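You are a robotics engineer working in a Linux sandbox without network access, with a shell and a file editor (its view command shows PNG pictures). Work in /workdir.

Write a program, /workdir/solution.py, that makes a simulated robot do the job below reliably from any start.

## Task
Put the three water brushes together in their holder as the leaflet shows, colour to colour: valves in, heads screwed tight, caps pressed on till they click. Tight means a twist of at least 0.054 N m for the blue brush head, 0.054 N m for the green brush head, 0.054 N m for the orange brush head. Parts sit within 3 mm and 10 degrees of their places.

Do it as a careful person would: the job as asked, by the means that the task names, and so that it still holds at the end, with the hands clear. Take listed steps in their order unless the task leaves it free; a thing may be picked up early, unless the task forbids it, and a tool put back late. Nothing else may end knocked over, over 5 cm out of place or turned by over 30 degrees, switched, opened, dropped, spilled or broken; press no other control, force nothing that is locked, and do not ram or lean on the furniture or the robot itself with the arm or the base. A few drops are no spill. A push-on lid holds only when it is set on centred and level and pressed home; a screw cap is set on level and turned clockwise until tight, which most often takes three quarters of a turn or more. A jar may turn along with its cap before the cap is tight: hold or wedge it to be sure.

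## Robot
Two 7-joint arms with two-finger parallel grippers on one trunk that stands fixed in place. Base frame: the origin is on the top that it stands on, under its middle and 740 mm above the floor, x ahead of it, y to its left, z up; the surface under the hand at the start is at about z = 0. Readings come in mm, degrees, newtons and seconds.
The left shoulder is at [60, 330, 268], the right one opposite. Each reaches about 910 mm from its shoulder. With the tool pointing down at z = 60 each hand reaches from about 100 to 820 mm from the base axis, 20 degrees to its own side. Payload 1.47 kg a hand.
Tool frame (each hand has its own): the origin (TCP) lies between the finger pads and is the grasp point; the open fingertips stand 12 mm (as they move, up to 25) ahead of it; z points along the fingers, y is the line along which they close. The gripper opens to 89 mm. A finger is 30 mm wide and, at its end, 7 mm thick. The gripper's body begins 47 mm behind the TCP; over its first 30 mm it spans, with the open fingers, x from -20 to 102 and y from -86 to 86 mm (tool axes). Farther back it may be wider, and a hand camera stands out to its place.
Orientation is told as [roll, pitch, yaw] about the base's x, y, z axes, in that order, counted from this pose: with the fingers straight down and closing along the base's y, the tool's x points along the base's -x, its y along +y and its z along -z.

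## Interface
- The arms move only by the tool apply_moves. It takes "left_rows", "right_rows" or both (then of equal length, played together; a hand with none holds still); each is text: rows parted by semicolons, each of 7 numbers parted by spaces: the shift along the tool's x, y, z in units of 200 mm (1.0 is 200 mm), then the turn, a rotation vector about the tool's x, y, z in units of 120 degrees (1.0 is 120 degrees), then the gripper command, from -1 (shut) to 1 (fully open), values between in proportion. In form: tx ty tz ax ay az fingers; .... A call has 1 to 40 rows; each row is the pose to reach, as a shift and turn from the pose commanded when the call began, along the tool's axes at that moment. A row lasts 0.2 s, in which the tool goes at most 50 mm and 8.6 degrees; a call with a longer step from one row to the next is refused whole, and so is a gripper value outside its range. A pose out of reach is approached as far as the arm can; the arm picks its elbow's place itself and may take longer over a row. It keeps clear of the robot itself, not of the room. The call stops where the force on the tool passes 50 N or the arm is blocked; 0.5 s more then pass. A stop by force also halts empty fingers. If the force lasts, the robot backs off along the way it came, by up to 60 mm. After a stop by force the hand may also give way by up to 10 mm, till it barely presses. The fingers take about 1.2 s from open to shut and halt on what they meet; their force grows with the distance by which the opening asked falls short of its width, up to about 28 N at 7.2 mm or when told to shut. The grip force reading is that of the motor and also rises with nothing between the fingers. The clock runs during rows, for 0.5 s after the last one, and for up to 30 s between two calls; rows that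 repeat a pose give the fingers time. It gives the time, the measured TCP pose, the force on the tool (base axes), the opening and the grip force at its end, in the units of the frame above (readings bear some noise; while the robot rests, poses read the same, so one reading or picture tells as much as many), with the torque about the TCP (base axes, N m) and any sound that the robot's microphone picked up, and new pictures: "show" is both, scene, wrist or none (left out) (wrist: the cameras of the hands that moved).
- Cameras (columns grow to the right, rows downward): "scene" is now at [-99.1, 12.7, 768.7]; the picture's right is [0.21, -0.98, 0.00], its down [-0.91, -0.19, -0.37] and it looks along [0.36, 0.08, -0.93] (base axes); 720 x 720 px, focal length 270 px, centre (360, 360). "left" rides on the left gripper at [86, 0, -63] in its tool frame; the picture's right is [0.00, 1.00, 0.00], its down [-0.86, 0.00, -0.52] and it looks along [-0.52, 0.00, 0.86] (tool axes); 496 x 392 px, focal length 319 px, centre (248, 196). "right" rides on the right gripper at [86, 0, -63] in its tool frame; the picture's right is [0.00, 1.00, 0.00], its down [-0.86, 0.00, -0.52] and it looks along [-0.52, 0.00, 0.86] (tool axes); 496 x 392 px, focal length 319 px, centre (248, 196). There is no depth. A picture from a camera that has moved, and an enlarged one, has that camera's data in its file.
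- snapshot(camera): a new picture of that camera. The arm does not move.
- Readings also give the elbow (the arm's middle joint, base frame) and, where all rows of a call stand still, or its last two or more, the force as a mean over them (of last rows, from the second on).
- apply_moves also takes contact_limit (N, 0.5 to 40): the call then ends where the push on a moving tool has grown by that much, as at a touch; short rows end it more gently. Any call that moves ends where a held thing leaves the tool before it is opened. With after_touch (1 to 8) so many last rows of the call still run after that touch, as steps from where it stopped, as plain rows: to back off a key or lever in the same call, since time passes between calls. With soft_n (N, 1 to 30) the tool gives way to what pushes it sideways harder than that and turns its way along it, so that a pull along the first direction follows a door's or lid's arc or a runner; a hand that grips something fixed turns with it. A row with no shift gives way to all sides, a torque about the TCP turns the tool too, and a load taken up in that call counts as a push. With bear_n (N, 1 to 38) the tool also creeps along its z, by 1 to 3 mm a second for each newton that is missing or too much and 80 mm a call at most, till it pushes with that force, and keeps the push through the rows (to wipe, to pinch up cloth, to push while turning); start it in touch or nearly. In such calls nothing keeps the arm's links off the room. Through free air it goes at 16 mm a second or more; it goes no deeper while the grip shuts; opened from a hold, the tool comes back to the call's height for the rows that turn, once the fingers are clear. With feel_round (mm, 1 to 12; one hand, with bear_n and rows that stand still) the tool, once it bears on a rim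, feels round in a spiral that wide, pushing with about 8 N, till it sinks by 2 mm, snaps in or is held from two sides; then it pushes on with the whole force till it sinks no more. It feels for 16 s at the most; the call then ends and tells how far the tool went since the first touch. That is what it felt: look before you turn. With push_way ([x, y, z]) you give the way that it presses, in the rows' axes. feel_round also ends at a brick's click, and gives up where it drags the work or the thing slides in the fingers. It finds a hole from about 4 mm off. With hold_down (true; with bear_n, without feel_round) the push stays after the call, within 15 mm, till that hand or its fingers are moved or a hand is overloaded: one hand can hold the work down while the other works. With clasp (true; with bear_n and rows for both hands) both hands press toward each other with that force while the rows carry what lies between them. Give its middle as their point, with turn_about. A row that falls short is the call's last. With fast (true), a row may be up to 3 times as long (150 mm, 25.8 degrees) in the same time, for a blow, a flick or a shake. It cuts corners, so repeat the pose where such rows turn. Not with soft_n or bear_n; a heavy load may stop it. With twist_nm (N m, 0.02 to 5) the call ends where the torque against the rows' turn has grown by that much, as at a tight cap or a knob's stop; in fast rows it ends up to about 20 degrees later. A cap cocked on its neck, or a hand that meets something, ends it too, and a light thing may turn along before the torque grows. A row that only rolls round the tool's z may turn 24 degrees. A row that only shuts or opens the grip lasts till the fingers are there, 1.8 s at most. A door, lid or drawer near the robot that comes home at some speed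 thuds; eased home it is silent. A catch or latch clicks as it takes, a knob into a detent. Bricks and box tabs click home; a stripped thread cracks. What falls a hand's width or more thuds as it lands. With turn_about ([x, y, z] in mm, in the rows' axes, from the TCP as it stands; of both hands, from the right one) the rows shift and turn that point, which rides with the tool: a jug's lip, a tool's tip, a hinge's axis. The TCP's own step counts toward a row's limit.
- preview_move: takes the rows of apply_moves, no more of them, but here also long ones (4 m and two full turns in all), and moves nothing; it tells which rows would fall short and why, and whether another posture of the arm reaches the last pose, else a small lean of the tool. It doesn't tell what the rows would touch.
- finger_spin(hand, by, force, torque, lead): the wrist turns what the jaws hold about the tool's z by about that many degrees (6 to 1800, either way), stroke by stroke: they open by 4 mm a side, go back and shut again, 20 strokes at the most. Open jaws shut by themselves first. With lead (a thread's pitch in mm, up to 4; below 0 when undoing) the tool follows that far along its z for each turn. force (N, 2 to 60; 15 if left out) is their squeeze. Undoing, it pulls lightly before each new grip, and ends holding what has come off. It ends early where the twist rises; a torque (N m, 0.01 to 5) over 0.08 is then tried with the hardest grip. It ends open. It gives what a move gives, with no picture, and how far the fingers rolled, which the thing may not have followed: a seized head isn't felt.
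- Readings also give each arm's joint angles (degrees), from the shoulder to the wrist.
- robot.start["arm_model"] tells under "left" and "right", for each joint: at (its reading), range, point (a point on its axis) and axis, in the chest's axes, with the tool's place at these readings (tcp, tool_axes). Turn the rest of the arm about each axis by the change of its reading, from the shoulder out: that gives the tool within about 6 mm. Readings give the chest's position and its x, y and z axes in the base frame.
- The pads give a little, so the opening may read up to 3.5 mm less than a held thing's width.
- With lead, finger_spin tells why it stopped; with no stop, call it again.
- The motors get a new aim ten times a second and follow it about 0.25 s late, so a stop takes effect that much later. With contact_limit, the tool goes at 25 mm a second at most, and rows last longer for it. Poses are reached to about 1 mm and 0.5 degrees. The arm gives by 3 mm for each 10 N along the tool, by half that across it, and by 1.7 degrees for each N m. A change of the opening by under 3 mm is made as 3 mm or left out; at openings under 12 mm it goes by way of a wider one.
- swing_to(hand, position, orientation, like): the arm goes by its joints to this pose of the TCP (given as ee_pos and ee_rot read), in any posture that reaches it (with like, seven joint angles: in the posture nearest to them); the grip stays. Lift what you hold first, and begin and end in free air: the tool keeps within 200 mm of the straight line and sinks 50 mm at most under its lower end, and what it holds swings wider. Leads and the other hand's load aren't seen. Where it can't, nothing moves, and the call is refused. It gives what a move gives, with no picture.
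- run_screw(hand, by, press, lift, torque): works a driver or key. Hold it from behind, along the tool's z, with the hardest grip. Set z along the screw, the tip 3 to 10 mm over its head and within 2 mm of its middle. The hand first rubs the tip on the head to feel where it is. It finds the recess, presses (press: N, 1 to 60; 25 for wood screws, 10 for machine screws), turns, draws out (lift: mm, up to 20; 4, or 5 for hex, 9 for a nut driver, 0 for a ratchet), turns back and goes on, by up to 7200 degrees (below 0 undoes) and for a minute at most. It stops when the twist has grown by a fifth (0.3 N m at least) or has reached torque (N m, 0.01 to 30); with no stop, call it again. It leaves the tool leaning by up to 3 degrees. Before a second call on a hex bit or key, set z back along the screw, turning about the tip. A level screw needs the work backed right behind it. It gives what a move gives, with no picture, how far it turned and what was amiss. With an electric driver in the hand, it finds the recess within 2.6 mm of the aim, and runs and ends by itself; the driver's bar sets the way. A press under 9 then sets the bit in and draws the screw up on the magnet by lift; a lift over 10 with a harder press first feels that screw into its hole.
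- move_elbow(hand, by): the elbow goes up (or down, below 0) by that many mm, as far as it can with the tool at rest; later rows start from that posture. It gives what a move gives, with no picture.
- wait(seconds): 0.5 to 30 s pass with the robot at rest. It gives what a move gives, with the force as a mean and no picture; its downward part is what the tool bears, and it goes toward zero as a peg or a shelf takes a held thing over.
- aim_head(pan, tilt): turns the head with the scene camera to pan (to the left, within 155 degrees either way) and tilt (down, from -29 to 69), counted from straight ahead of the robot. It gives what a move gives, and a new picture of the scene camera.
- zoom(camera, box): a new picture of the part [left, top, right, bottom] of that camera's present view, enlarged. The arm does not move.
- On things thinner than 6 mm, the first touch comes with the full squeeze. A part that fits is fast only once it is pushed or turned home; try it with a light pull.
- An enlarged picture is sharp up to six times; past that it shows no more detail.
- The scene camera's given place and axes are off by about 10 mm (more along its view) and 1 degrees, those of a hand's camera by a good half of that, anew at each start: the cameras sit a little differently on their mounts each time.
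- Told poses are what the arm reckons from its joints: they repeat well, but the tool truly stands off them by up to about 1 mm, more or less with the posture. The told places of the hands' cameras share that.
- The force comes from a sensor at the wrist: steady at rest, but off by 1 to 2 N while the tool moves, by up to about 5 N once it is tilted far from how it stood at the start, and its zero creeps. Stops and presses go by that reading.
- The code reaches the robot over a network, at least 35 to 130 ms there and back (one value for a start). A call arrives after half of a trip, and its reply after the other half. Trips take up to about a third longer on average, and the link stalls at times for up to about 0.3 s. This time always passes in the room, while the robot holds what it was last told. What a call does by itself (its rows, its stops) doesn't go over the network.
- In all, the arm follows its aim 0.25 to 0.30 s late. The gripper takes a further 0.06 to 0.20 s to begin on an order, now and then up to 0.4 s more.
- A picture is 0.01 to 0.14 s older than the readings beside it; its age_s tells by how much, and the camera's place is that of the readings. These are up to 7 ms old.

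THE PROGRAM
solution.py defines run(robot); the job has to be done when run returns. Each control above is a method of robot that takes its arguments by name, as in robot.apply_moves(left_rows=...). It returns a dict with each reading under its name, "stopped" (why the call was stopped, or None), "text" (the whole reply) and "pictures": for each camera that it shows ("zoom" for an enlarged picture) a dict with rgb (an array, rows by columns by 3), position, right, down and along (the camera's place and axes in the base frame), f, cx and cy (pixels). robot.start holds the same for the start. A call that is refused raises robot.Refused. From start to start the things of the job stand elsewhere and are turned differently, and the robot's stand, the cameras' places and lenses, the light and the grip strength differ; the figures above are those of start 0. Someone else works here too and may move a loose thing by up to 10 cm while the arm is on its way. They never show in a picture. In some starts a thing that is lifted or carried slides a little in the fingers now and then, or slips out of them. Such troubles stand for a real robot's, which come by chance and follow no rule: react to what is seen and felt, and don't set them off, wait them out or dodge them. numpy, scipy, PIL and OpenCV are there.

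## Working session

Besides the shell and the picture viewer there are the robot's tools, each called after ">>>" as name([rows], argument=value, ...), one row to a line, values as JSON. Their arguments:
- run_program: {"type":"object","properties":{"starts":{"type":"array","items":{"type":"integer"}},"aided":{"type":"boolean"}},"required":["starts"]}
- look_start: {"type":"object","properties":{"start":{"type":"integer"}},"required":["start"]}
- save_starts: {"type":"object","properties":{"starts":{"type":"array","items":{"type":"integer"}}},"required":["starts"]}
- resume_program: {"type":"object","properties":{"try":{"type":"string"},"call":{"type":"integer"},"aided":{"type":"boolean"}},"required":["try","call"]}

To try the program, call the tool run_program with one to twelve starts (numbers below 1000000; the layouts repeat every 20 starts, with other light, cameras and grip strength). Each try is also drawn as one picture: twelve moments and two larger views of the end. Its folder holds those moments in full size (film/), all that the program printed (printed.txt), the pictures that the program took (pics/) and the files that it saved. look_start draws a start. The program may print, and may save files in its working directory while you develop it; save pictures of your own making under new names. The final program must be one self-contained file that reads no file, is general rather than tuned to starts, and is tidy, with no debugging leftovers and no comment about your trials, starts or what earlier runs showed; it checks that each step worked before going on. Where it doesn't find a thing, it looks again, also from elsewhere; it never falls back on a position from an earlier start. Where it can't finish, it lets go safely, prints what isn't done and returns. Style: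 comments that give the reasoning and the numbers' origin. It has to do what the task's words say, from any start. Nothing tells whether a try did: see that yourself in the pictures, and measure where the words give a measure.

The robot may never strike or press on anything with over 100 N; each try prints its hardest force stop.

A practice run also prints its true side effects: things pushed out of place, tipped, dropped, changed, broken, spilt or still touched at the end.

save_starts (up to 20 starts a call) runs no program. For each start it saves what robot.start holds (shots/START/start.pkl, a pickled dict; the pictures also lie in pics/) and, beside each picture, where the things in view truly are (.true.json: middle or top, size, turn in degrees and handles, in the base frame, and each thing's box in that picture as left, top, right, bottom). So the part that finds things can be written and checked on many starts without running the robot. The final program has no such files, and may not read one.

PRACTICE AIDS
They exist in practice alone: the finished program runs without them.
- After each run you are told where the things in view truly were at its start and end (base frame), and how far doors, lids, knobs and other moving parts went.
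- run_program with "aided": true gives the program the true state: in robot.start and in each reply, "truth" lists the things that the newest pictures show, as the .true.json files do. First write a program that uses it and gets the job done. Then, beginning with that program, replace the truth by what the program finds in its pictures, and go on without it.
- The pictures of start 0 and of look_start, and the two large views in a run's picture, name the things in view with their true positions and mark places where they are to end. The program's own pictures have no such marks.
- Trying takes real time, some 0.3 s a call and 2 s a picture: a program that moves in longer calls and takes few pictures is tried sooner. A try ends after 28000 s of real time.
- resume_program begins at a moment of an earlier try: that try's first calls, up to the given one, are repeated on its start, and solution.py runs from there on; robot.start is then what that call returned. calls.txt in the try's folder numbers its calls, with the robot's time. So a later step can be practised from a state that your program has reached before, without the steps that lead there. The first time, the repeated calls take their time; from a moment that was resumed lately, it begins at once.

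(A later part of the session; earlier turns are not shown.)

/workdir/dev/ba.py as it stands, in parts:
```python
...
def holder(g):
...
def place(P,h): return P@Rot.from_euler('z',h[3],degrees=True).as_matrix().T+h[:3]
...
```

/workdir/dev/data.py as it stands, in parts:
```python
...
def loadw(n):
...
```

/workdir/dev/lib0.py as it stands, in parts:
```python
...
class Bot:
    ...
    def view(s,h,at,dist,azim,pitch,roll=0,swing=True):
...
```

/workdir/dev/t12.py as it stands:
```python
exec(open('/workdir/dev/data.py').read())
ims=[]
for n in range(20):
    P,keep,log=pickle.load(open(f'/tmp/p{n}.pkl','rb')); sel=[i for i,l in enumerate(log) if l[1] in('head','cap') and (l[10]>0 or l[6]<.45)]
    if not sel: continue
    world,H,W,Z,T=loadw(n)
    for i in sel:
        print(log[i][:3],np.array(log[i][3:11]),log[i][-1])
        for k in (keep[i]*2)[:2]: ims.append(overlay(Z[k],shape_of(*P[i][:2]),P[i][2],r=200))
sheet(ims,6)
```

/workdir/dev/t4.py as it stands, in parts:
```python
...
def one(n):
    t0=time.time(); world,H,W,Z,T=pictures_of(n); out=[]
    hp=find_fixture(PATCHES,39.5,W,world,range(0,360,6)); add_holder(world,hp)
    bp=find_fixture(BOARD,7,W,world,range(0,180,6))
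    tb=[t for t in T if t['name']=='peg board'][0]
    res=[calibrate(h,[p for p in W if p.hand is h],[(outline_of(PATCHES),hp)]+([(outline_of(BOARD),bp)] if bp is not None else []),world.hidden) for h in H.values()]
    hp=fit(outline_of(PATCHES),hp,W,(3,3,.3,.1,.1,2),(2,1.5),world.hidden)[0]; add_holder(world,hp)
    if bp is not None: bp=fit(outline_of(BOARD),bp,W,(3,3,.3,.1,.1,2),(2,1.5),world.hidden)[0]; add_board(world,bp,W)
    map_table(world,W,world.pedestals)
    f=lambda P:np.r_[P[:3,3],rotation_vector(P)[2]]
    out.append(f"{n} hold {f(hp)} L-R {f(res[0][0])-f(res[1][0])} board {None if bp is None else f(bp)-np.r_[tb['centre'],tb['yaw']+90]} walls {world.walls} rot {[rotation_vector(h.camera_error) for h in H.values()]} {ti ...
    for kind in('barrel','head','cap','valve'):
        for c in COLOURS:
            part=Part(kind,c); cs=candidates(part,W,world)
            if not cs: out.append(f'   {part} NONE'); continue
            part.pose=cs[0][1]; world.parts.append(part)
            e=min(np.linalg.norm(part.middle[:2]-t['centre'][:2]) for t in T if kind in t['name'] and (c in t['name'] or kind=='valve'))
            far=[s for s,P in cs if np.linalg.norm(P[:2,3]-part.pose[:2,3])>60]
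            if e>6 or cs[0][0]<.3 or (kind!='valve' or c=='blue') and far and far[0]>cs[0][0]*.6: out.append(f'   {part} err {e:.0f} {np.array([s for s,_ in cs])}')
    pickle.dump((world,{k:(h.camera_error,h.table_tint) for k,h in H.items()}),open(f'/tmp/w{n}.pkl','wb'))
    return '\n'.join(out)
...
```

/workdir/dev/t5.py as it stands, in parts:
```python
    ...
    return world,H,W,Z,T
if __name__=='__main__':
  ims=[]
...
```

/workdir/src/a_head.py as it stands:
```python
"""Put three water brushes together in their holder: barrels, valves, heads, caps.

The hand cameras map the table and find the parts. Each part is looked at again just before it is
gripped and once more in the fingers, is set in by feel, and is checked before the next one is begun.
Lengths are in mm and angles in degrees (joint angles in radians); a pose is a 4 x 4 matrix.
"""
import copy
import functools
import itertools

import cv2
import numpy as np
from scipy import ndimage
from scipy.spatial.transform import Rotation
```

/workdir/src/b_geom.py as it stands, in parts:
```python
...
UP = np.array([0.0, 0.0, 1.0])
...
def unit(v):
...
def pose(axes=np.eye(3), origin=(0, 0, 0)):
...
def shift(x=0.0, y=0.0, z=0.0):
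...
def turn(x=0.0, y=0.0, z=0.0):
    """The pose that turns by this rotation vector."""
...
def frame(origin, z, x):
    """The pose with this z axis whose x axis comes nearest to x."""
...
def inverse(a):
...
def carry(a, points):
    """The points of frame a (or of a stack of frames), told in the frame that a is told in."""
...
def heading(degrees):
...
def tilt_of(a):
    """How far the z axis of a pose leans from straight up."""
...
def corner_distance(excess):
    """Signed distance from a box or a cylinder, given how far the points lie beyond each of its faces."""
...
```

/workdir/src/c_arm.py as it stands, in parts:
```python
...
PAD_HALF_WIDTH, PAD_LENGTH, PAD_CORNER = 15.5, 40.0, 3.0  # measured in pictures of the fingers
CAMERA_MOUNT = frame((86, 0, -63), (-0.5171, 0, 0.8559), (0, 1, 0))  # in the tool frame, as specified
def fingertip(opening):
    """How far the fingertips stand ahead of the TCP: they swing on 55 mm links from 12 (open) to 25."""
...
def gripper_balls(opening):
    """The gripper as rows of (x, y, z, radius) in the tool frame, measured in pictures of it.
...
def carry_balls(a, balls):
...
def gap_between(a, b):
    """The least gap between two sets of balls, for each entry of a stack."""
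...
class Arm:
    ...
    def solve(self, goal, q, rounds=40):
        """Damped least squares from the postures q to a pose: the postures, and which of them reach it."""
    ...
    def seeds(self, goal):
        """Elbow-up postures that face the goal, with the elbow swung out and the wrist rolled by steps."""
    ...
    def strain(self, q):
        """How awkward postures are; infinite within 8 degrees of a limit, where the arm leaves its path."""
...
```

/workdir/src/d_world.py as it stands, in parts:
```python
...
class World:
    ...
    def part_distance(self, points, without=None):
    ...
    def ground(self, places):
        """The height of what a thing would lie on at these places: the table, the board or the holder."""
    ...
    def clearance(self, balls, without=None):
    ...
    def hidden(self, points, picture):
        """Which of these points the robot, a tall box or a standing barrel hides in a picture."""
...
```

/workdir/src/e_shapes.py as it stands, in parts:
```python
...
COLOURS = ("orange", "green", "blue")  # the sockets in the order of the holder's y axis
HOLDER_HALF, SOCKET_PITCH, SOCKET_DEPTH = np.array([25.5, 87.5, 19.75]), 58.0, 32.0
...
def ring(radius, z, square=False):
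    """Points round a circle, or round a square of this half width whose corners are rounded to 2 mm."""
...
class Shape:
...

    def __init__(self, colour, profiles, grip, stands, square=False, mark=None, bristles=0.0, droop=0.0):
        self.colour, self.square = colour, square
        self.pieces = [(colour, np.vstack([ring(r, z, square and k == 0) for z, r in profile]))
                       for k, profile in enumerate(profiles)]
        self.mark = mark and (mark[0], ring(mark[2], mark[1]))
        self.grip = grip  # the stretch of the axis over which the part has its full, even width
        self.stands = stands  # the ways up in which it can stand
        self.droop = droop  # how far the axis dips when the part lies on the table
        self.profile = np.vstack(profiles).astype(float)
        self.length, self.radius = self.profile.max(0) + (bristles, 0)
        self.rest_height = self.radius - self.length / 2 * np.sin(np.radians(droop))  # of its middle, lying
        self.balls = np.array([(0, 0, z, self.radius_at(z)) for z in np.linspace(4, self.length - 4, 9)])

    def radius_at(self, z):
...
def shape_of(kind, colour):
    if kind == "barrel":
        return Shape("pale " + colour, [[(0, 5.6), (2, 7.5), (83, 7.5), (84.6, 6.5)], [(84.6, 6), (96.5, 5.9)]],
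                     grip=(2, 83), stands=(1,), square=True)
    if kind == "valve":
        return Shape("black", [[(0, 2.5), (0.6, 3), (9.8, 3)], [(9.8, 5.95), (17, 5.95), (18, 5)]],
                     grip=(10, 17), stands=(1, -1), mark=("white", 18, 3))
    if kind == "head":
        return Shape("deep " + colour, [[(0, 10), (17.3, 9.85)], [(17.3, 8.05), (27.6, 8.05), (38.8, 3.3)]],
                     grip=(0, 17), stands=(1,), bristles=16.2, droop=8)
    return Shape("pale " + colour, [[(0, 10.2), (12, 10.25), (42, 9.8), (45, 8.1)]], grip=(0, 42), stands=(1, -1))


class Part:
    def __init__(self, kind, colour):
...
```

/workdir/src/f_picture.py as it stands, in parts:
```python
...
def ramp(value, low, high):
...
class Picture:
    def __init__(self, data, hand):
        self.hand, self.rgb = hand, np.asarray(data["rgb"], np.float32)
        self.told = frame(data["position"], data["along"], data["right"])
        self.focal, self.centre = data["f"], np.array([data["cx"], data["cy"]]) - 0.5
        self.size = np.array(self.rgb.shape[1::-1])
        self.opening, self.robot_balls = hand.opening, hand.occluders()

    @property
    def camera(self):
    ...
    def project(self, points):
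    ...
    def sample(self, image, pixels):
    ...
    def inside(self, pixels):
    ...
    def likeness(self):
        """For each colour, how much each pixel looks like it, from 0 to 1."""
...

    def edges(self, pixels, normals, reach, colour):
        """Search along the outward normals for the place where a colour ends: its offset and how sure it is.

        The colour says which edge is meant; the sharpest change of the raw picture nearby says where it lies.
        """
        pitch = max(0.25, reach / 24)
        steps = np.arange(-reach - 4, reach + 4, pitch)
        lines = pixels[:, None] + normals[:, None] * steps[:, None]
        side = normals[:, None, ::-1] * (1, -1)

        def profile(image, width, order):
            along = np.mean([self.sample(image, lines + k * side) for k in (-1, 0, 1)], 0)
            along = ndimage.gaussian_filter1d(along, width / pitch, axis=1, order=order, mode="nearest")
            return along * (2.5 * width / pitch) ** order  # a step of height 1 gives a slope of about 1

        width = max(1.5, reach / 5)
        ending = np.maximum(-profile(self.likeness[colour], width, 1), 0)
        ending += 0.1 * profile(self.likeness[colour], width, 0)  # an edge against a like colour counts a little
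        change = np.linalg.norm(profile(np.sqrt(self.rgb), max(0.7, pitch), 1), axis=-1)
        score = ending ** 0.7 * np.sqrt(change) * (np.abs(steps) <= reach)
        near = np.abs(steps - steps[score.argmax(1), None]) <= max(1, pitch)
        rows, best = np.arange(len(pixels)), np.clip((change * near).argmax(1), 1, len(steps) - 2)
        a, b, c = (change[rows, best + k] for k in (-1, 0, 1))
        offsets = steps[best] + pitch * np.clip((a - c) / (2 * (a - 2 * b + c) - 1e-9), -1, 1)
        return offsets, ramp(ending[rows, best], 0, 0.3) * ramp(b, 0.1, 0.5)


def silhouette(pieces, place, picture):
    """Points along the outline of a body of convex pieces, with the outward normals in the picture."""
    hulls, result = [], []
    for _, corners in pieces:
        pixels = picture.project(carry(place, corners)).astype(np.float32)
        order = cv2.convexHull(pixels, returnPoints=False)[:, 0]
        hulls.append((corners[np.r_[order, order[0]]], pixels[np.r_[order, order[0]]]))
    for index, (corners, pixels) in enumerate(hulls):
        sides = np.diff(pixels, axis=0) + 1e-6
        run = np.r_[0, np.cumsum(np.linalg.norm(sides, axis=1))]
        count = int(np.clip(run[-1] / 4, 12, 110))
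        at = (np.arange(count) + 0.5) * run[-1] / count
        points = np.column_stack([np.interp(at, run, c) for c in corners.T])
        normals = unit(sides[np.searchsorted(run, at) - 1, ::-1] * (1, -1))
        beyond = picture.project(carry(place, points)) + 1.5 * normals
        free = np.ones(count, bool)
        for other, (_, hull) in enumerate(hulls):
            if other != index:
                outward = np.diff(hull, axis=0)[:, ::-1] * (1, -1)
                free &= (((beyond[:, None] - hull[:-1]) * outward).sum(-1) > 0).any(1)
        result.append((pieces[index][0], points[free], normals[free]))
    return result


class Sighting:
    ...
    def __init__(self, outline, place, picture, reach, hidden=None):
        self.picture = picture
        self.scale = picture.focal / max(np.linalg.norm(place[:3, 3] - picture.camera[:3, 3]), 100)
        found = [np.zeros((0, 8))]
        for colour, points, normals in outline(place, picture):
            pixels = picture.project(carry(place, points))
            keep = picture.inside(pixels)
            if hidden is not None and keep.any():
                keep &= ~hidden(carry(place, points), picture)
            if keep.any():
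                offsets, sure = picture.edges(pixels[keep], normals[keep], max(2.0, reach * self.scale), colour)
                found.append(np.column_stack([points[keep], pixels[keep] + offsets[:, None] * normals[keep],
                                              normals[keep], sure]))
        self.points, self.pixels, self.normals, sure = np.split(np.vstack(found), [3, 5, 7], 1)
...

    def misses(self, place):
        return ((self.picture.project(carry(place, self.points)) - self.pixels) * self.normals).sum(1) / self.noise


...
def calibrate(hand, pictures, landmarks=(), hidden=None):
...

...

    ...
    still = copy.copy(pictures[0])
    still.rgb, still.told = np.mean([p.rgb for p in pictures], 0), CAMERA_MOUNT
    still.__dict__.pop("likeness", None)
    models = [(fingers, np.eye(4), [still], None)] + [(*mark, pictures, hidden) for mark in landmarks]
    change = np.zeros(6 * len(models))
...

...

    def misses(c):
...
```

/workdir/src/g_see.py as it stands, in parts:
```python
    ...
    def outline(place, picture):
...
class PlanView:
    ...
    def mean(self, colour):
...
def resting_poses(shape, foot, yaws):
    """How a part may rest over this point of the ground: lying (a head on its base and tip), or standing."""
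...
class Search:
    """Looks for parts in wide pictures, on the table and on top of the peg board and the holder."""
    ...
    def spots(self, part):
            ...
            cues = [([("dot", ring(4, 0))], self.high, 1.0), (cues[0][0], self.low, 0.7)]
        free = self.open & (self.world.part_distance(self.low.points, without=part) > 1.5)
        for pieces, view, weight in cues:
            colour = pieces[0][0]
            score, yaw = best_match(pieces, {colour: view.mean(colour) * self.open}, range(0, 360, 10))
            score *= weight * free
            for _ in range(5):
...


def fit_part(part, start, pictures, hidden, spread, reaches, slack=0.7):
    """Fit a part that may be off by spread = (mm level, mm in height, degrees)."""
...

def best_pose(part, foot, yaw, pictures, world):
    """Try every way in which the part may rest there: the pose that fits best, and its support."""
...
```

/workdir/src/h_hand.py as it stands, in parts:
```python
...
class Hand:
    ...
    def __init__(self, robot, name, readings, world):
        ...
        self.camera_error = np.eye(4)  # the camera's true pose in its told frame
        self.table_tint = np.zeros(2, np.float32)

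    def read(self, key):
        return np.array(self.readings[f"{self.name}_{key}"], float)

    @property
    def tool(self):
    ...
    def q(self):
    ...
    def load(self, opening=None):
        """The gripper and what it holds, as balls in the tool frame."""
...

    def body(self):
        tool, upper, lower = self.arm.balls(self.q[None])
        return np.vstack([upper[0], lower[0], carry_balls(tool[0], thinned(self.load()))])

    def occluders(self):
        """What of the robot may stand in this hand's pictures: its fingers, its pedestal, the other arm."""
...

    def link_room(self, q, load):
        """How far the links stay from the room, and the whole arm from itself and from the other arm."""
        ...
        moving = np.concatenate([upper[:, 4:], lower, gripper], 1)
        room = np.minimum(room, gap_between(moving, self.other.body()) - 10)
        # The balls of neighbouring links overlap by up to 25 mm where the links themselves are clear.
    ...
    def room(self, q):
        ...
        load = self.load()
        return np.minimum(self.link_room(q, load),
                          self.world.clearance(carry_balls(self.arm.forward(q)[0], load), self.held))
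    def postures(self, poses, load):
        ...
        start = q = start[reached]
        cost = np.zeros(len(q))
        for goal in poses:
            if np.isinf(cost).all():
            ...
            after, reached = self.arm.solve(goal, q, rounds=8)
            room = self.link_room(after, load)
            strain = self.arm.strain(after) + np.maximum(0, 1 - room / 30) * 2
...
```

View /workdir/pics/m.png

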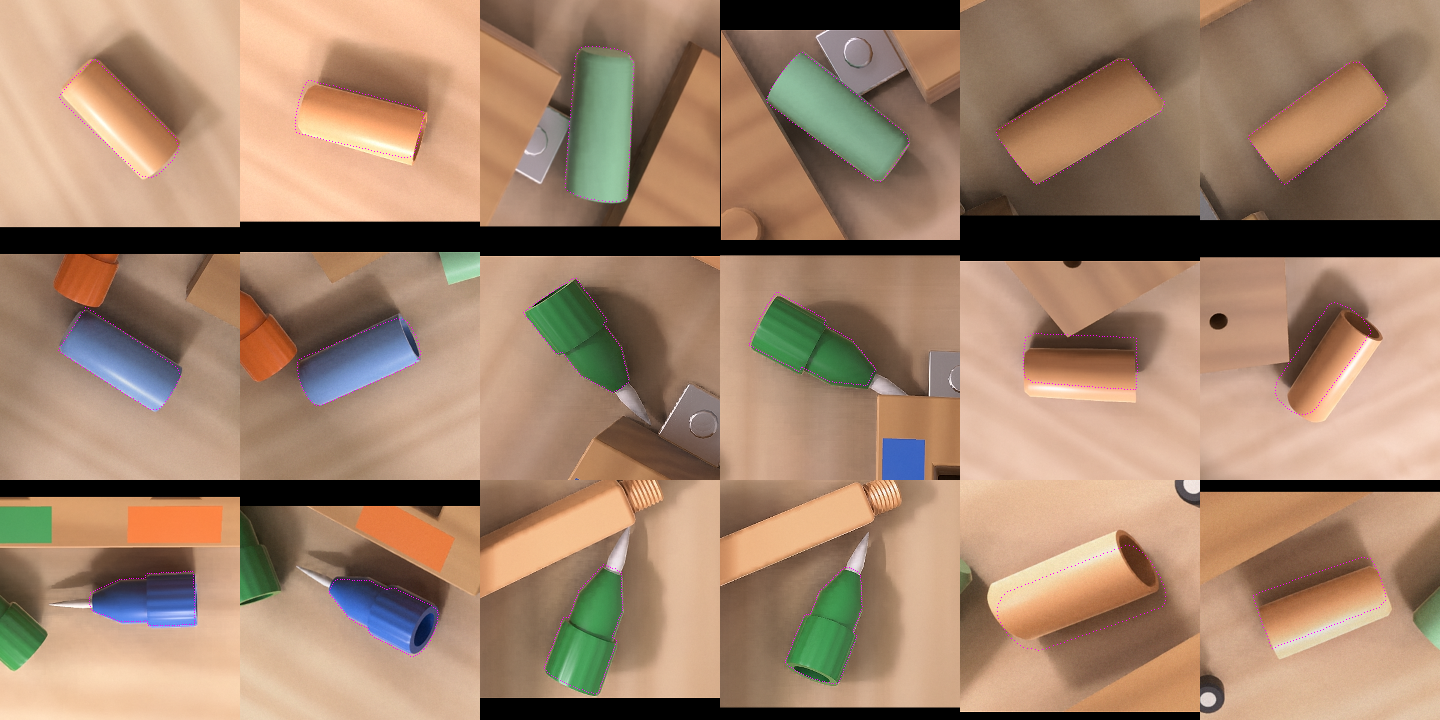

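```bash
cd /workdir; python - <<'E'
s=open('src/f_picture.py').read()
a=s.index('    def edges('); b=s.index('def silhouette')
s=s[:a]+'''    def edges(self, pixels, normals, reach, colours):
        """Search along an outline's outward normals for where its colours end: the offsets, and how sure.

        The colour says which edge is meant; the sharpest change of the raw picture nearby says where it lies.
        """
        pitch = max(0.25, reach / 32)
        steps = np.arange(-reach - 4, reach + 4, pitch)
        lines = pixels[:, None] + normals[:, None] * steps[:, None]
        side = normals[:, None, ::-1] * (1, -1)

        def along(image):
            return np.mean([self.sample(image, lines + k * side) for k in (-1, 0, 1)], 0)

        def smoothed(profiles, width, order):
            return ndimage.gaussian_filter1d(profiles, width / pitch, axis=1, order=order, mode="nearest") / pitch ** order

        like = sum(along(self.likeness[name]) * (colours == name)[:, None] for name in set(colours))
        width = max(1.5, reach / 5)
        ending = np.maximum(-2.5 * width * smoothed(like, width, 1), 0)  # a full step gives about 1
        ending += 0.1 * smoothed(like, width, 0)  # an edge against a like colour counts a little
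        # Shadows and shading have soft edges; taking off the slope at a coarser scale leaves the sharp ones.
        raw, fine = along(self.root), max(0.7, pitch)
        change = 3 * fine * np.linalg.norm(smoothed(raw, fine, 1) - 0.8 * smoothed(raw, fine + 2.5, 1), axis=-1)
        score = (ending + 0.08) ** 0.6 * ramp(change, 0.05, 1.5) ** 0.6 * (np.abs(steps) <= reach)
        # The outline moves as a whole, so the edges near its best common slide are preferred.
        slides = np.reshape(np.meshgrid(*[np.linspace(-reach, reach, 21)] * 2), (2, -1))
        spread = ndimage.maximum_filter1d(score, 1 + 2 * int(max(1, reach / 8) / pitch), axis=1)
        index = np.clip(np.round((normals @ slides - steps[0]) / pitch).astype(int), 0, len(steps) - 1)
        merit = np.take_along_axis(spread, index, 1).sum(0) * (1 - 0.05 * (slides ** 2).sum(0) / reach ** 2)
        score /= 1 + ((steps - (normals @ slides[:, merit.argmax()])[:, None]) / max(1.5, reach / 3)) ** 2
        near = np.abs(steps - steps[score.argmax(1), None]) <= max(1, pitch)
        rows, best = np.arange(len(pixels)), np.clip((change * near).argmax(1), 1, len(steps) - 2)
        a, b, c = (change[rows, best + k] for k in (-1, 0, 1))
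        offsets = steps[best] + pitch * np.clip((a - c) / (2 * (a - 2 * b + c) - 1e-9), -1, 1)
        return offsets, ramp(ending[rows, best], -0.15, 0.25) * ramp(b, 0.08, 0.4)


'''+s[b:]
s=s.replace('''        self.opening, self.robot_balls = hand.opening, hand.occluders()
''','''        self.root = np.sqrt(self.rgb)  # the grain is about even on this scale
        self.opening, self.robot_balls = hand.opening, hand.occluders()
''')
s=s.replace('''    still.rgb, still.told = np.mean([p.rgb for p in pictures], 0), CAMERA_MOUNT
''','''    still.rgb, still.told = np.mean([p.rgb for p in pictures], 0), CAMERA_MOUNT
    still.root = np.sqrt(still.rgb)
''')
a=s.index('        found = [np.zeros((0, 8))]'); b=s.index('    def misses(self, place)')
s=s[:a]+'''        self.noise = max(0.6, reach * self.scale / 4)
        pieces = outline(place, picture)
        colours = np.concatenate([[colour] * len(points) for colour, points, _ in pieces])
        points, normals = (np.vstack([piece[k] for piece in pieces]) for k in (1, 2))
        pixels = picture.project(carry(place, points))
        keep = picture.inside(pixels)
        if hidden is not None:
            keep &= ~hidden(carry(place, points), picture)
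        self.points, self.pixels, self.normals, self.sure = points[keep], pixels[keep], normals[keep], np.zeros(0)
        if keep.any():
            offsets, self.sure = picture.edges(self.pixels, self.normals, max(2.0, reach * self.scale), colours[keep])
            self.pixels += offsets[:, None] * self.normals

'''+s[b:]
open('src/f_picture.py','w').write(s)

s=open('src/g_see.py').read()
a=s.index('def best_pose')
s=s[:a]+'''def end_evidence(shape, place, pictures):
    """How well the end faces that the pictures show agree with the shape: from -1 to 1.

    An opening is darker than its rim and the valve's dot is brighter, by a factor of 1.5 at least.
    """
    votes = [0.0]
    for picture, (z, way, inner, outer, expected) in itertools.product(pictures, shape.ends):
        rings = carry(place, np.vstack([ring(inner / 2, z), ring((inner + outer) / 2, z)]))
        pixels = picture.project(rings)
        if way * unit(picture.camera[:3, 3] - rings[0]) @ place[:3, 2] > 0.25 and picture.inside(pixels).all():
            middle, rim = np.median(picture.sample(picture.rgb, pixels.reshape(2, -1, 2)).sum(-1), 1)
            contrast = np.clip(np.log(middle / rim) / np.log(1.5), -1, 1)
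            votes.append(1 - 2 * min(1, abs(contrast - expected)))
    return sum(votes) / max(1, len(votes) - 1)


def best_pose(part, foot, yaw, pictures, world):
    """Try every way in which the part may rest there: the pose that fits best, and its support."""
    yaws = yaw + np.arange(0, 360, 60 if part.kind == "valve" else 180)
    pictures = [p for p in pictures if p.inside(p.project(foot))]
    fits = [fit_part(part, start, pictures, world.hidden, (4, 2, 10), (6, 4, 2.5, 1.5, 1))
            for start in resting_poses(part.shape, foot, yaws)]
    return max(fits, key=lambda found: found[1] + 0.15 * end_evidence(part.shape, found[0], pictures))
'''
s=s.replace('''        free = self.open & (self.world.part_distance(self.low.points, without=part) > 1.5)
''','''        others = np.minimum(*(self.world.part_distance(view.points, part) for view in (self.low, self.high)))
''').replace("score *= weight * free","score *= weight * self.open * (others > 3)")
open('src/g_see.py','w').write(s)

s=open('src/e_shapes.py').read()
s=s.replace("def __init__(self, colour, profiles, grip, stands, square=False,","def __init__(self, colour, profiles, grip, stands, ends=(), square=False,")
s=s.replace("        self.droop = droop ","        self.ends = ends  # faces as (z, outward way, inner and outer radius, -1 open / 0 plain / 1 white dot)\n        self.droop = droop ")
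s=s.replace('''stands=(1, -1), mark=("white", 18, 3))''','''stands=(1, -1), mark=("white", 18, 3), ends=[(18, 1, 3, 5, 1), (0, -1, 3, 5, 0)])''')
s=s.replace('''grip=(0, 42), stands=(1, -1))''','''grip=(0, 42), stands=(1, -1),
                 ends=[(0, -1, 8.5, 10.2, -1), (45, 1, 6, 8, 0)])''')
open('src/e_shapes.py','w').write(s)
E
cat > dev/t13.py <<'E'
exec(open('/workdir/dev/data.py').read())
import sys,time
def one(n):
    world,H,W,Z,T=loadw(n); P,keep,log=pickle.load(open(f'/tmp/p{n}.pkl','rb')); new=[]; P2=[]
    for (kind,c,P0),zi,l in zip(P,keep,log):
        part=Part(kind,c); part.pose=P0; m=part.middle; foot=np.r_[m[:2],world.ground(m[None,:2])[0]]; yaw=np.round(np.degrees(np.arctan2(P0[1,2],P0[0,2]))/10)*10
        z=[Z[k] for k in zi] or W; t=min((t for t in T if kind in t['name'] and (c in t['name'] or kind=='valve')),key=lambda t:np.linalg.norm(m-t['centre']))
        ax=UP if kind=='valve' else heading(t['yaw']+90)
        part.pose,sw=best_pose(part,foot,yaw,W,world); m=part.middle; aw=part.pose[:3,2]
        part.pose,sz=best_pose(part,foot,yaw,z,world); ev=end_evidence(part.shape,part.pose,z)
        false=[best_pose(part,foot+[35,35,0],yaw,W,world)[1]] if kind!='valve' else []
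        new.append((n,kind,c,l[3],sw,0,sz,ev,len(z),aw@ax,part.pose[:3,2]@ax,m-t['centre'],part.middle-t['centre'],false,t.get('tilt'))); P2.append((kind,c,part.pose))
    pickle.dump((P2,keep,new),open(f'/tmp/q{n}.pkl','wb'))
from multiprocessing import Pool
cv2.setNumThreads(1)
list(Pool(2).imap(one,eval(sys.argv[1])))
E
sed -i 's#/tmp/p{n}#/tmp/q{n}#' dev/t10b.py dev/t12.py; time python dev/t13.py "range(20)"; python dev/t10b.py; python dev/t12.py
```

```text
barrel score [0.59 0.7  0.76 0.85] wide [0.67 0.82 0.92 0.98] zoom [0.69 0.75 0.92 0.98] false [0.05 0.07 0.12 0.41]
   dirw (array([1.]), array([60])) dirz (array([1.]), array([60])) errw [-0.32 -0.37 -0.85] [0.77 1.05 1.04] errz [-0.09 -0.28 -1.51] [0.76 1.09 0.78]
      (0, 'barrel', 'orange') [0.75 0.72 0.   0.92 0.   2.   1.   1.  ] [ 1.  0. -4.] [0.15]
head score [0.49 0.62 0.71 0.86] wide [0.66 0.75 0.84 0.94] zoom [0.63 0.77 0.89 0.99] false [0.   0.09 0.13 0.25]
   dirw (array([-1.,  1.]), array([58,  2])) dirz (array([-1.,  1.]), array([58,  2])) errw [-0.44 -0.1  -1.65] [0.87 0.92 0.88] errz [-0.33 -0.05 -1.23] [0.91 0.9  1.12]
      (1, 'head', 'blue') [ 0.72  0.77  0.    0.77  0.    2.   -0.95 -0.96] [-2. -1. -4.] [0.13]
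cap score [0.56 0.63 0.77 0.85] wide [0.53 0.68 0.89 0.98] zoom [0.6  0.7  0.9  0.99] false [0.06 0.09 0.13 0.73]
   dirw (array([-1.,  1.]), array([48, 12])) dirz (array([-1.,  1.]), array([56,  4])) errw [ 0.13  0.05 -0.48] [1.23 0.97 0.98] errz [-0.14  0.07 -0.71] [0.63 0.91 1.07]
      (5, 'cap', 'blue') [ 0.8   0.95  0.    0.8   0.    2.   -1.   -1.  ] [-0.  2. -4.] [0.12]
      (10, 'cap', 'blue') [ 0.8   0.88  0.    0.9   1.    3.   -1.   -1.  ] [-1.  0. -4.] [0.16]
valve score [0.61 0.71 0.84 0.91] wide [0.67 0.78 0.9  0.98] zoom [0.75 0.77 0.83 0.98] false [0. 0. 0. 0.]
   dirw (array([1.]), array([60])) dirz (array([1.]), array([60])) errw [-0.07  0.   -0.63] [0.59 0.95 0.87] errz [-0.02 -0.11 -0.79] [0.72 0.98 0.84]
(0, 'cap', 'blue') [0.68 0.77 0.   0.73 1.   2.   0.99 1.  ] 90
(6, 'cap', 'green') [0.85 0.89 0.   0.92 0.   3.   1.   1.  ] 90
(7, 'cap', 'orange') [0.83 0.98 0.   0.94 0.   3.   1.   1.  ] 90
(9, 'head', 'green') [0.73 0.84 0.   0.91 0.   3.   0.89 0.89] 99
(9, 'cap', 'blue') [ 0.7   0.92  0.    0.64  0.6   2.   -1.    0.98] 90
(18, 'head', 'green') [0.73 0.77 0.   0.89 0.   3.   0.98 0.99] 98
real	1m52.384s
user	3m34.451s
sys	0m5.213s
```

View /workdir/pics/m.png

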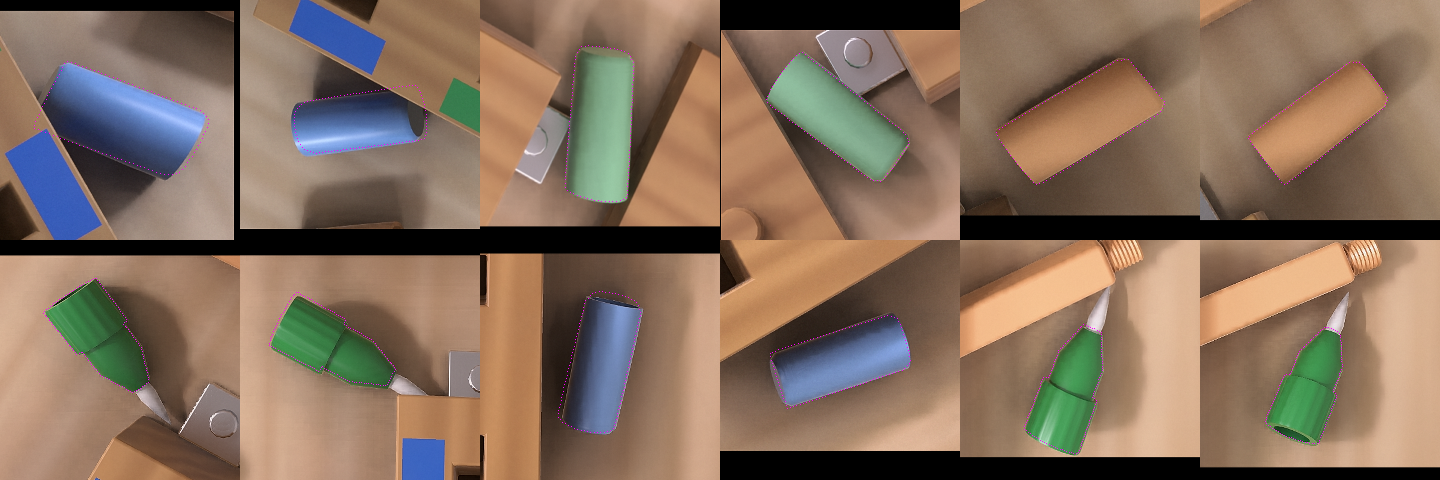

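```bash
cd /workdir; python - <<'E'
s=open('src/g_see.py').read()
a=s.index('def end_evidence'); b=s.index('def best_pose')
s=s[:a]+s[b:]
s=s.replace('''    return max(fits, key=lambda found: found[1] + 0.15 * end_evidence(part.shape, found[0], pictures))
''','''    # From above a valve's outline fits as well upside down; then its dot, fitted too, has the last word.
    return max(fits, key=lambda found: found[1] + (0.1 * found[0][2, 2] if part.shape.mark else 0))
''').replace("(6, 4, 2.5, 1.5, 1))","(6, 4, 2.5, 1.5, 1, 0.7))")
open('src/g_see.py','w').write(s)
s=open('src/e_shapes.py').read()
s=s.replace("stands, ends=(), square","stands, square").replace("        self.ends = ends  # faces as (z, outward way, inner and outer radius, -1 open / 0 plain / 1 white dot)\n","")
s=s.replace(", ends=[(18, 1, 3, 5, 1), (0, -1, 3, 5, 0)])",")").replace(''',
                 ends=[(0, -1, 8.5, 10.2, -1), (45, 1, 6, 8, 0)])''',")")
open('src/e_shapes.py','w').write(s)
E
cat > dev/t14.py <<'E'
exec(open('/workdir/dev/data.py').read())
def one(n):
    world,H,W,Z,T=loadw(n); P,keep,log=pickle.load(open(f'/tmp/q{n}.pkl','rb')); out=[]
    for (kind,c,P0),zi,l in zip(P,keep,log):
        if kind!='cap': continue
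        part=Part(kind,c); part.pose=P0; m=part.middle; foot=np.r_[m[:2],world.ground(m[None,:2])[0]]
        t=min((t for t in T if kind in t['name'] and c in t['name']),key=lambda t:np.linalg.norm(m-t['centre'])); yaw=t['yaw']-90+180*((n,c) in((6,'green'),(7,'orange')))
        z=[Z[k] for k in zi] or W
        f=[fit_part(part,s,z,world.hidden,(4,2,10),(6,4,2.5,1.5,1,.7))[1] for s in resting_poses(part.shape,foot,[yaw,yaw+180])[:2]]
        out.append(round(f[0]-f[1],2))
    return out
from multiprocessing import Pool
cv2.setNumThreads(1)
print(np.array(list(Pool(2).imap(one,range(20)))).T)
E
python dev/t14.py
```

```text
[[0.23 0.14 0.25 0.17 0.17 0.07 0.22 0.21 0.3  0.29 0.22 0.2  0.3  0.13 0.1  0.13 0.16 0.16 0.08 0.24]
 [0.19 0.21 0.23 0.12 0.14 0.16 0.26 0.24 0.19 0.3  0.18 0.27 0.27 0.21 0.23 0.16 0.3  0.19 0.21 0.15]
 [0.12 0.12 0.08 0.07 0.17 0.06 0.13 0.26 0.08 0.09 0.27 0.07 0.2  0.14 0.19 0.22 0.09 0.14 0.18 0.17]]
```

```bash
cd /workdir
cat > src/i_plan.py <<'E'

# ---------------------------------------------------------------------------------------------------
# Choosing how to grip a part and how to set it in
# ---------------------------------------------------------------------------------------------------

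STAND_OFF = 55.0  # how far from a part the hand looks at it before it closes in
LOOK_ASIDE = 25.0  # two pictures this far to either side give the depth to a few tenths of a mm

Hold = collections.namedtuple("Hold", "tool cost fit_to_set")
Grasp = collections.namedtuple("Grasp", "hand tool opening way posture cost")


@functools.lru_cache
def holds(kind):
    """Tool poses in a part's frame that have its axis between the pads, the hand on its +x side."""
    shape, found = shape_of(kind, COLOURS[0]), []
    (first, last), tip = shape.grip, fingertip(2 * shape.radius)
    pad_middle, pad_half = np.array([0, tip - PAD_LENGTH / 2]), np.array([PAD_HALF_WIDTH, PAD_LENGTH / 2]) - PAD_CORNER
    wanted = min(14, last - first - 0.8)  # the length of axis between the pads that holds a part straight
    axis = np.arange(-80, 80, 0.1)[:, None] * UP
    # The pads reach past the axis by depth: nearly to the table, half as far, or (standing parts) to their middle.
    depths = {shape.radius - 1.3: 0.0, shape.radius / 2: 1.5, PAD_HALF_WIDTH: 0.0}
    for lean, side, depth in itertools.product(range(0, 181, 15), (1, -1), depths):
        tool = turn(y=lean) @ frame((0, 0, 0), -UP, (side, 0, 0))
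        tool[0, 3] = PAD_CORNER - depth - (pad_middle @ tool[0, :3:2] - pad_half @ np.abs(tool[0, :3:2]))
        on_pad = corner_distance(np.abs(carry(inverse(tool), axis)[:, ::2] - pad_middle) - pad_half) < PAD_CORNER
        low, high = axis[on_pad, 2][[0, -1]]
        for inset in np.linspace(0.8, last - first - wanted, 1 + int(last - first) // 14):
            rise = first + inset - low if lean <= 90 else last - inset - high
            length = min(last, high + rise) - max(first, low + rise)
            # The own camera should see the part's lower end and its seat from the side, not from above.
            view = unit((shift(z=rise) @ tool @ CAMERA_MOUNT)[:3, 3] - first * UP)
            cost = depths[depth] + 3 * max(0, 1 - length / wanted) + 1.5 * view[2] ** 2
            found.append(Hold(shift(z=rise) @ tool, cost, lean <= 105 and abs(view[2]) < 0.9))
    return found


def crowding(room, wanted):
    return 3 * np.maximum(0, 1 - room / wanted) ** 2


def plan_setting(hand, part, hold, seat):
    """From which side to set a part, held like this, on its seat: (turn about the seat, posture, cost)."""
    world, shape = hand.world, part.shape
    turns = np.array([turn(z=angle) for angle in range(0, 360, 90 if shape.square else 20)])
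    tools = seat @ turns @ hold
    load = gripper_balls(2 * shape.radius + 10)
    lift = shift(z=shape.sinks + 35)
    ways = np.stack([lift @ tools @ shift(y=LOOK_ASIDE), lift @ tools @ shift(y=-LOOK_ASIDE),
                     tools, tools @ shift(z=-STAND_OFF)], 1)
    large = world.clearance(carry_balls(ways, load[load[:, 3] > 4]), part).min(1)
    fingers = world.clearance(carry_balls(tools, gripper_balls(2 * shape.radius)), part)
    best = (None, None, np.inf)
    for k in np.flatnonzero((large > 3) & (fingers > 0.3)):
        posture, cost = hand.postures(ways[k], load)
        cost += crowding(large[k], 12)
        best = min(best, (turns[k], posture, cost), key=lambda option: option[2])
    return best


def clear_grasps(part, world, to_set):
    """The grasps for which the gripper has room, the cheapest first: (cost, hold, tool, opening, way)."""
    shape, options = part.shape, []
    usable = [k for k, hold in enumerate(holds(part.kind)) if hold.fit_to_set or not to_set]
    rolls = np.array([turn(z=angle) for angle in range(0, 360, 90 if shape.square else 15)])
    index, tools = np.repeat(usable, len(rolls)), np.vstack([part.pose @ rolls @ holds(part.kind)[k].tool for k in usable])
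    keep = (tools[:, 2, 2] < -0.45) & (np.abs(tools[:, 2, 1]) < 0.55)
    index, tools = index[keep], tools[keep]
    # The hand closes in from above, within the plane of its pads, or else along its fingers.
    from_above = unit(UP - tools[:, 2, 1, None] * tools[:, :3, 1])
    for (play, price), (ways, toll) in itertools.product(((6, 0), (2.2, 1.2)), ((from_above, 0), (-tools[:, :3, 2], 0.5))):
        opening = 2 * (shape.radius + play)
        alive, room = np.arange(len(tools)), np.full(len(tools), np.inf)
        for back, least in ((0, 0.8), (8, 1.5), (22, 1.5), (38, 1.5), (STAND_OFF, 4)):
            balls = carry_balls(tools[alive], gripper_balls(opening))
            balls[..., :3] += back * ways[alive, None]
            # Large balls are drawn less exactly and ride farther from the camera's aim: 3 mm more for them.
            balls[..., 3] += 3 * (balls[..., 3] > 6)
            gaps = world.clearance(balls, part)
            if back:
                room[alive] = np.minimum(room[alive], gaps)
                lifted = carry_balls(part.pose, shape.balls * (1, 1, 1, 0.8))[None].repeat(len(alive), 0)
                lifted[..., :3] += back * ways[alive, None]
                gaps[world.clearance(lifted, part) < -0.5] = 0
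            alive = alive[gaps > least]
        for k in alive:
            cost = holds(part.kind)[index[k]].cost + price + toll + crowding(room[k], 7)
            cost += 5 * abs(tools[k, 2, 1]) + 8 * max(0, tools[k, 2, 2] + 0.65)
            options.append((cost, index[k], tools[k], opening, ways[k]))
    return sorted(options, key=lambda option: option[0])


def plan_grasp(part, hands, seat=None):
    """The best grasp of a part; with a seat, one in which it can be set there without gripping it anew."""
    settings, postures, best = {}, {}, None
    for cost, k, tool, opening, way in clear_grasps(part, hands[0].world, seat is not None):
        if best is not None and (cost + 1 > best.cost or len(postures) > 40):
            break
        for hand in hands:
            # Grasps that differ by a few mm only are alike to the arm.
            key = (hand.name, *np.round(tool[:3, :3], 1).flat, *np.round(way, 1))
            if key not in postures:
                postures[key] = hand.postures([shift(*STAND_OFF * way) @ tool, tool], gripper_balls(opening))
            posture, total = postures[key][0], cost + postures[key][1]
            if seat is not None and total < (np.inf if best is None else best.cost):
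                if (hand.name, k) not in settings:
                    settings[hand.name, k] = plan_setting(hand, part, holds(part.kind)[k].tool, seat)[2]
                total += settings[hand.name, k]
            if total < (np.inf if best is None else best.cost):
                best = Grasp(hand, inverse(part.pose) @ tool, opening, way, posture, total)
    return best
E
python - <<'E'
s=open('/workdir/src/a_head.py').read().replace("import copy\n","import collections\nimport copy\n"); open('/workdir/src/a_head.py','w').write(s)
s=open('/workdir/src/e_shapes.py').read()
s=s.replace("def __init__(self, colour, profiles, grip, stands,","def __init__(self, colour, profiles, grip, seat, sinks, stands,")
s=s.replace("        self.stands = ","        self.seat, self.sinks = seat, sinks  # how high it sits over the socket's floor, and how deep it goes in\n        self.stands = ")
s=s.replace("grip=(2, 83),","grip=(2, 83), seat=0, sinks=SOCKET_DEPTH,").replace("grip=(10, 17),","grip=(10, 17), seat=86.7, sinks=9.8,").replace("grip=(0, 17),","grip=(0, 17), seat=84.6, sinks=20,").replace("grip=(0, 42),","grip=(0, 42), seat=102.4, sinks=37.5,")
open('/workdir/src/e_shapes.py','w').write(s)
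s=open('/workdir/src/g_see.py').read()
s+='''

def bedded(shape, place, world):
    """A fitted pose set right by the rule that things rest on something, mostly in a usual way."""
    middle, axis = carry(place, [(0, 0, shape.length / 2)])[0], place[:3, 2]
    usual = max(resting_poses(shape, middle * (1, 1, 0), [np.degrees(np.arctan2(axis[1], axis[0]))]),
                key=lambda option: option[:3, 2] @ axis)
    if usual[:3, 2] @ axis > np.cos(np.radians(5)):
        place = pose(usual[:3, :3], middle) @ shift(z=-shape.length / 2)
    if not shape.square and abs(axis[2]) < 0.9:
        place = frame(place[:3, 3], place[:3, 2], UP)
    along = np.linspace(0, shape.length, 25)
    under = carry(place, along[:, None] * UP)
    gaps = under[:, 2] - shape.radius_at(along) * np.sqrt(1.001 - place[2, 2] ** 2) - world.ground(under[:, :2])
    gap = gaps[gaps > -6].min(initial=6)
    return shift(z=-gap if gap < 3.5 else 0) @ place
'''
open('/workdir/src/g_see.py','w').write(s)
s=open('/workdir/src/h_hand.py').read()
s=s.replace('''        self.table_tint = np.zeros(2, np.float32)
''','''        self.table_tint = np.zeros(2, np.float32)
        # An idle hand waits high in front of its own shoulder, where the other arm does not need to come.
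        home = frame(self.arm.shoulder * (1, 1.03, 0) + (250, 0, 480), -UP, (1, 0, 0))
        postures, reached = self.arm.solve(home, self.arm.seeds(home))
        self.home = postures[np.where(reached, self.arm.strain(postures), np.inf).argmin()]
''')
s=s.replace('''    def body(self):
        tool, upper, lower = self.arm.balls(self.q[None])
''','''    def body(self, q=None):
        tool, upper, lower = self.arm.balls((self.q if q is None else q)[None])
''')
s=s.replace("def link_room(self, q, load):","def link_room(self, q, load, other):").replace("gap_between(moving, self.other.body())","gap_between(moving, other)")
s=s.replace("np.minimum(self.link_room(q, load),","np.minimum(self.link_room(q, load, self.other.body()),")
s=s.replace("room = self.link_room(after, load)","room = self.link_room(after, load, other)")
s=s.replace("        cost = np.zeros(len(q))\n","        cost, other = np.zeros(len(q)), self.other.body(self.other.home)\n")
open('/workdir/src/h_hand.py','w').write(s)
E
cat > dev/t15.py <<'E'
exec(open('/workdir/dev/data.py').read())
import sys,time
def setup(n):
    world,H,W,Z,T=loadw(n); P,keep,log=pickle.load(open(f'/tmp/q{n}.pkl','rb'))
    for kind,c,P0 in P:
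        part=Part(kind,c); part.pose=bedded(part.shape,P0,world); world.parts.append(part)
    world.parts.sort(key=lambda p:('barrel','valve','head','cap').index(p.kind))
    return world,list(H.values())
def seat_of(world,part): return world.holder@shift(0,(COLOURS.index(part.colour)-1)*58,part.shape.seat-32)
def one(n):
    world,hands=setup(n); t0=time.time(); out=[]; bad=[]; old=[p.pose for p in world.parts]
    for part in world.parts:
        g=plan_grasp(part,hands,seat_of(world,part))
        if g is None or g.cost>8: bad.append(part)
        out.append('--' if g is None else f"{g.hand.name[0]}{np.degrees(np.arccos(-g.tool[2,2])):.0f}{'+' if g.tool[2,0]<=0 else '-'}{g.cost:.1f}")
        part.pose=seat_of(world,part)
    for p,o in zip(world.parts,old): p.pose=o
    r=f'{n} '+' '.join(out)+f' {time.time()-t0:.0f}s'
    for part in bad:
        g=plan_grasp(part,hands); r+=f"\n      {part} at {part.middle.round()} tilt {tilt_of(part.pose):.0f} any grasp: {None if g is None else round(g.cost,1)}"
    return r
if __name__=='__main__':
    from multiprocessing import Pool
    cv2.setNumThreads(1)
    for r in Pool(2).imap(one,eval(sys.argv[1])): print(r,flush=True)
E
export OMP_NUM_THREADS=1; time python dev/t15.py "range(4)"
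```

```text
0 -- l45+4.5 r30+3.4 l45+0.0 l30+0.2 l30+0.6 r60+0.8 l60+3.8 -- r90+0.8 r75+3.4 -- 29s
      orange barrel at [312. 247.   8.] tilt 90 any grasp: 0.1
      blue head at [140. -75.   8.] tilt 98 any grasp: 4.4
      blue cap at [212. 139.  12.] tilt 85 any grasp: 0.3
1 -- l45+2.4 l45+3.0 l45+0.2 r45+0.2 r15+0.3 r60+0.7 l60+5.5 l45+0.2 r90+1.7 l60+0.3 l45+2.5 32s
      orange barrel at [411. 209.   8.] tilt 90 any grasp: 0.0
2 l45+1.6 l60+0.7 -- r45+0.8 r45+0.1 r45+0.4 r60+2.0 l60+0.9 l60+1.8 l60+0.1 r60+1.9 l45+0.6 18s
      blue barrel at [459. 296.   8.] tilt 90 any grasp: 1.0
3 r45+2.4 l60+1.4 l45+1.9 l45+0.1 l45+0.0 l45+0.1 l60+0.7 r60+6.6 l45+1.4 r90+1.7 l75+2.3 l75+0.3 19s
real	0m54.936s
user	1m46.277s
sys	0m0.808s
```

```bash
cd /workdir; sed -i 's/lean <= 105 and abs(view\[2\]) < 0.9))/lean <= 105 and (shape.square or abs(view[2]) < 0.9)))/' src/i_plan.py; export OMP_NUM_THREADS=1; time python dev/t15.py "range(20)"
```

```text
0 -- l45+4.5 r30+3.4 l45+0.0 l30+0.2 l30+0.6 r60+0.8 l60+3.8 -- r90+0.8 r75+3.4 -- 28s
      orange barrel at [312. 247.   8.] tilt 90 any grasp: 0.1
      blue head at [140. -75.   8.] tilt 98 any grasp: 4.4
      blue cap at [212. 139.  12.] tilt 85 any grasp: 0.3
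1 -- l45+2.4 l45+3.0 l45+0.2 r45+0.2 r15+0.3 r60+0.7 l60+5.5 l45+0.2 r90+1.7 l60+0.3 l45+2.5 28s
      orange barrel at [411. 209.   8.] tilt 90 any grasp: 0.0
2 l45+1.6 l60+0.7 -- r45+0.8 r45+0.1 r45+0.4 r60+2.0 l60+0.9 l60+1.8 l60+0.1 r60+1.9 l45+0.6 21s
      blue barrel at [459. 296.   8.] tilt 90 any grasp: 1.0
3 r45+2.4 l60+1.4 l45+1.9 l45+0.1 l45+0.0 l45+0.1 l60+0.7 r60+6.6 l45+1.4 r90+1.7 l75+2.3 l75+0.3 19s
4 r60-2.8 r45+1.2 r45+1.0 l45+0.1 l45+0.1 l45+0.1 r75+2.2 l60+1.3 l60+0.8 r75+1.1 l90+5.2 r45+0.8 26s
5 l45+1.3 l60+1.7 l45+1.8 l45+0.0 r15+1.0 l45+0.1 -- l45+2.7 l60+1.5 r75+1.0 r75+2.3 r90+3.0 27s
      orange head at [ 444. -171.    8.] tilt 98 any grasp: None
6 l60+1.2 l60+3.1 l45+2.7 l45+0.6 l45+0.7 l45+0.1 -- -- -- r60+1.0 -- l60+0.4 20s
      orange head at [383. -80.   8.] tilt 98 any grasp: None
      green head at [175. 216.   8.] tilt 98 any grasp: 0.2
      blue head at [ 376. -220.    8.] tilt 98 any grasp: None
      green cap at [332.  24.  10.] tilt 90 any grasp: None
7 -- r45+3.4 r45+1.0 l30+0.3 -- r45+0.6 r60+2.2 l60+1.4 l45+0.6 r75+0.2 l90+4.2 l45+1.0 26s
      orange barrel at [392. 250.   8.] tilt 90 any grasp: 0.2
      valve of the green brush at [233.  13.   9.] tilt 0 any grasp: None
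8 r60+1.0 l45+2.3 r45+1.2 l45+0.1 r45+0.2 l45+0.2 -- -- l45+0.9 l45+0.1 l75+3.1 l60+1.5 24s
      orange head at [227.  -6.   8.] tilt 98 any grasp: 0.2
      green head at [444.  48.   8.] tilt 98 any grasp: 1.0
9 l60+1.2 l60+1.0 l45+2.0 l45+0.1 l45+0.0 l30+0.5 r60+0.9 -- l60+3.7 r75+1.1 l75+3.7 l60+3.0 28s
      green head at [325. 243.   8.] tilt 98 any grasp: 0.1
10 r60+0.8 l60+1.7 l60+2.6 -- r45+0.7 r15+0.4 -- l60+0.9 -- l60+0.7 l75+0.3 r60+0.5 19s
      valve of the orange brush at [ 361. -210.    9.] tilt 9 any grasp: None
      orange head at [369.  19.   8.] tilt 98 any grasp: None
      blue head at [308. 107.   8.] tilt 98 any grasp: 3.5
11 l60+2.2 l60+1.6 r45+2.2 l45+0.1 r45+0.1 r30+0.7 r60+3.4 l60+4.6 l60+4.3 l45+0.3 l60+0.4 l60+4.2 21s
12 l60+2.2 -- l45+2.2 r45+0.1 l15+0.3 l45+0.2 r60+4.8 -- l60+4.9 l45+0.3 r45+0.8 l45+0.4 23s
      green barrel at [318. 481.   8.] tilt 90 any grasp: 1.3
      green head at [295. 291.  10.] tilt 91 any grasp: 1.1
13 -- l60+1.7 l45+1.8 -- r45+0.6 r45+0.2 -- -- l45+1.4 r45+0.2 l75+5.5 l75+0.8 20s
      orange barrel at [411. 286.   8.] tilt 90 any grasp: 1.0
      valve of the orange brush at [ 267. -192.    9.] tilt 0 any grasp: None
      orange head at [319. 111.   8.] tilt 98 any grasp: 2.4
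      green head at [473. 110.   8.] tilt 98 any grasp: 1.8
14 r30+3.3 l45+2.7 l30+3.7 l45+0.1 r15+0.3 l45+0.0 l60+2.2 -- l90-8.6 r45+0.3 l75+0.5 l75+7.2 26s
      green head at [145. 151.   8.] tilt 98 any grasp: 0.4
      blue head at [ 110. -178.    8.] tilt 98 any grasp: 2.0
15 r60+1.1 l60+1.6 r45+2.2 l45+0.0 l45+0.0 r45+0.1 r90-3.7 l60+0.7 -- l75+6.3 -- r75+1.5 25s
      blue head at [412. 182.   8.] tilt 98 any grasp: 3.1
      green cap at [321. 131.  10.] tilt 90 any grasp: None
16 l45+1.6 l45+4.5 l60+2.9 l45+0.4 l45+0.1 l45+0.0 l75+3.2 -- -- r90+0.9 l45+0.2 l45+1.7 20s
      green head at [207. 204.   8.] tilt 98 any grasp: 1.7
      blue head at [207. 148.   8.] tilt 98 any grasp: 2.9
17 l45+2.1 l60+2.6 l45+1.9 r30+0.7 l45+0.2 l45+1.0 l60+3.0 -- l60+1.2 -- -- r60+0.9 20s
      green head at [433. 249.   8.] tilt 98 any grasp: 0.7
      orange cap at [309. 163.  10.] tilt 90 any grasp: 0.5
      green cap at [437. 170.  10.] tilt 90 any grasp: 0.7
18 l60+3.8 l60+1.4 r45+2.1 r15+0.5 r15+0.4 l45+0.0 r90-3.3 l60+0.5 l60+3.6 l75+1.1 l45+0.9 r60+0.5 21s
19 l60+0.7 l60+1.8 l60+2.0 r30+1.0 r45+0.1 l45+0.4 r90-3.8 r60+2.7 -- r60+0.2 l75+1.0 r60+0.5 25s
      blue head at [472. -13.   8.] tilt 98 any grasp: 0.2
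real	4m25.666s
user	8m30.911s
sys	0m2.238s
```

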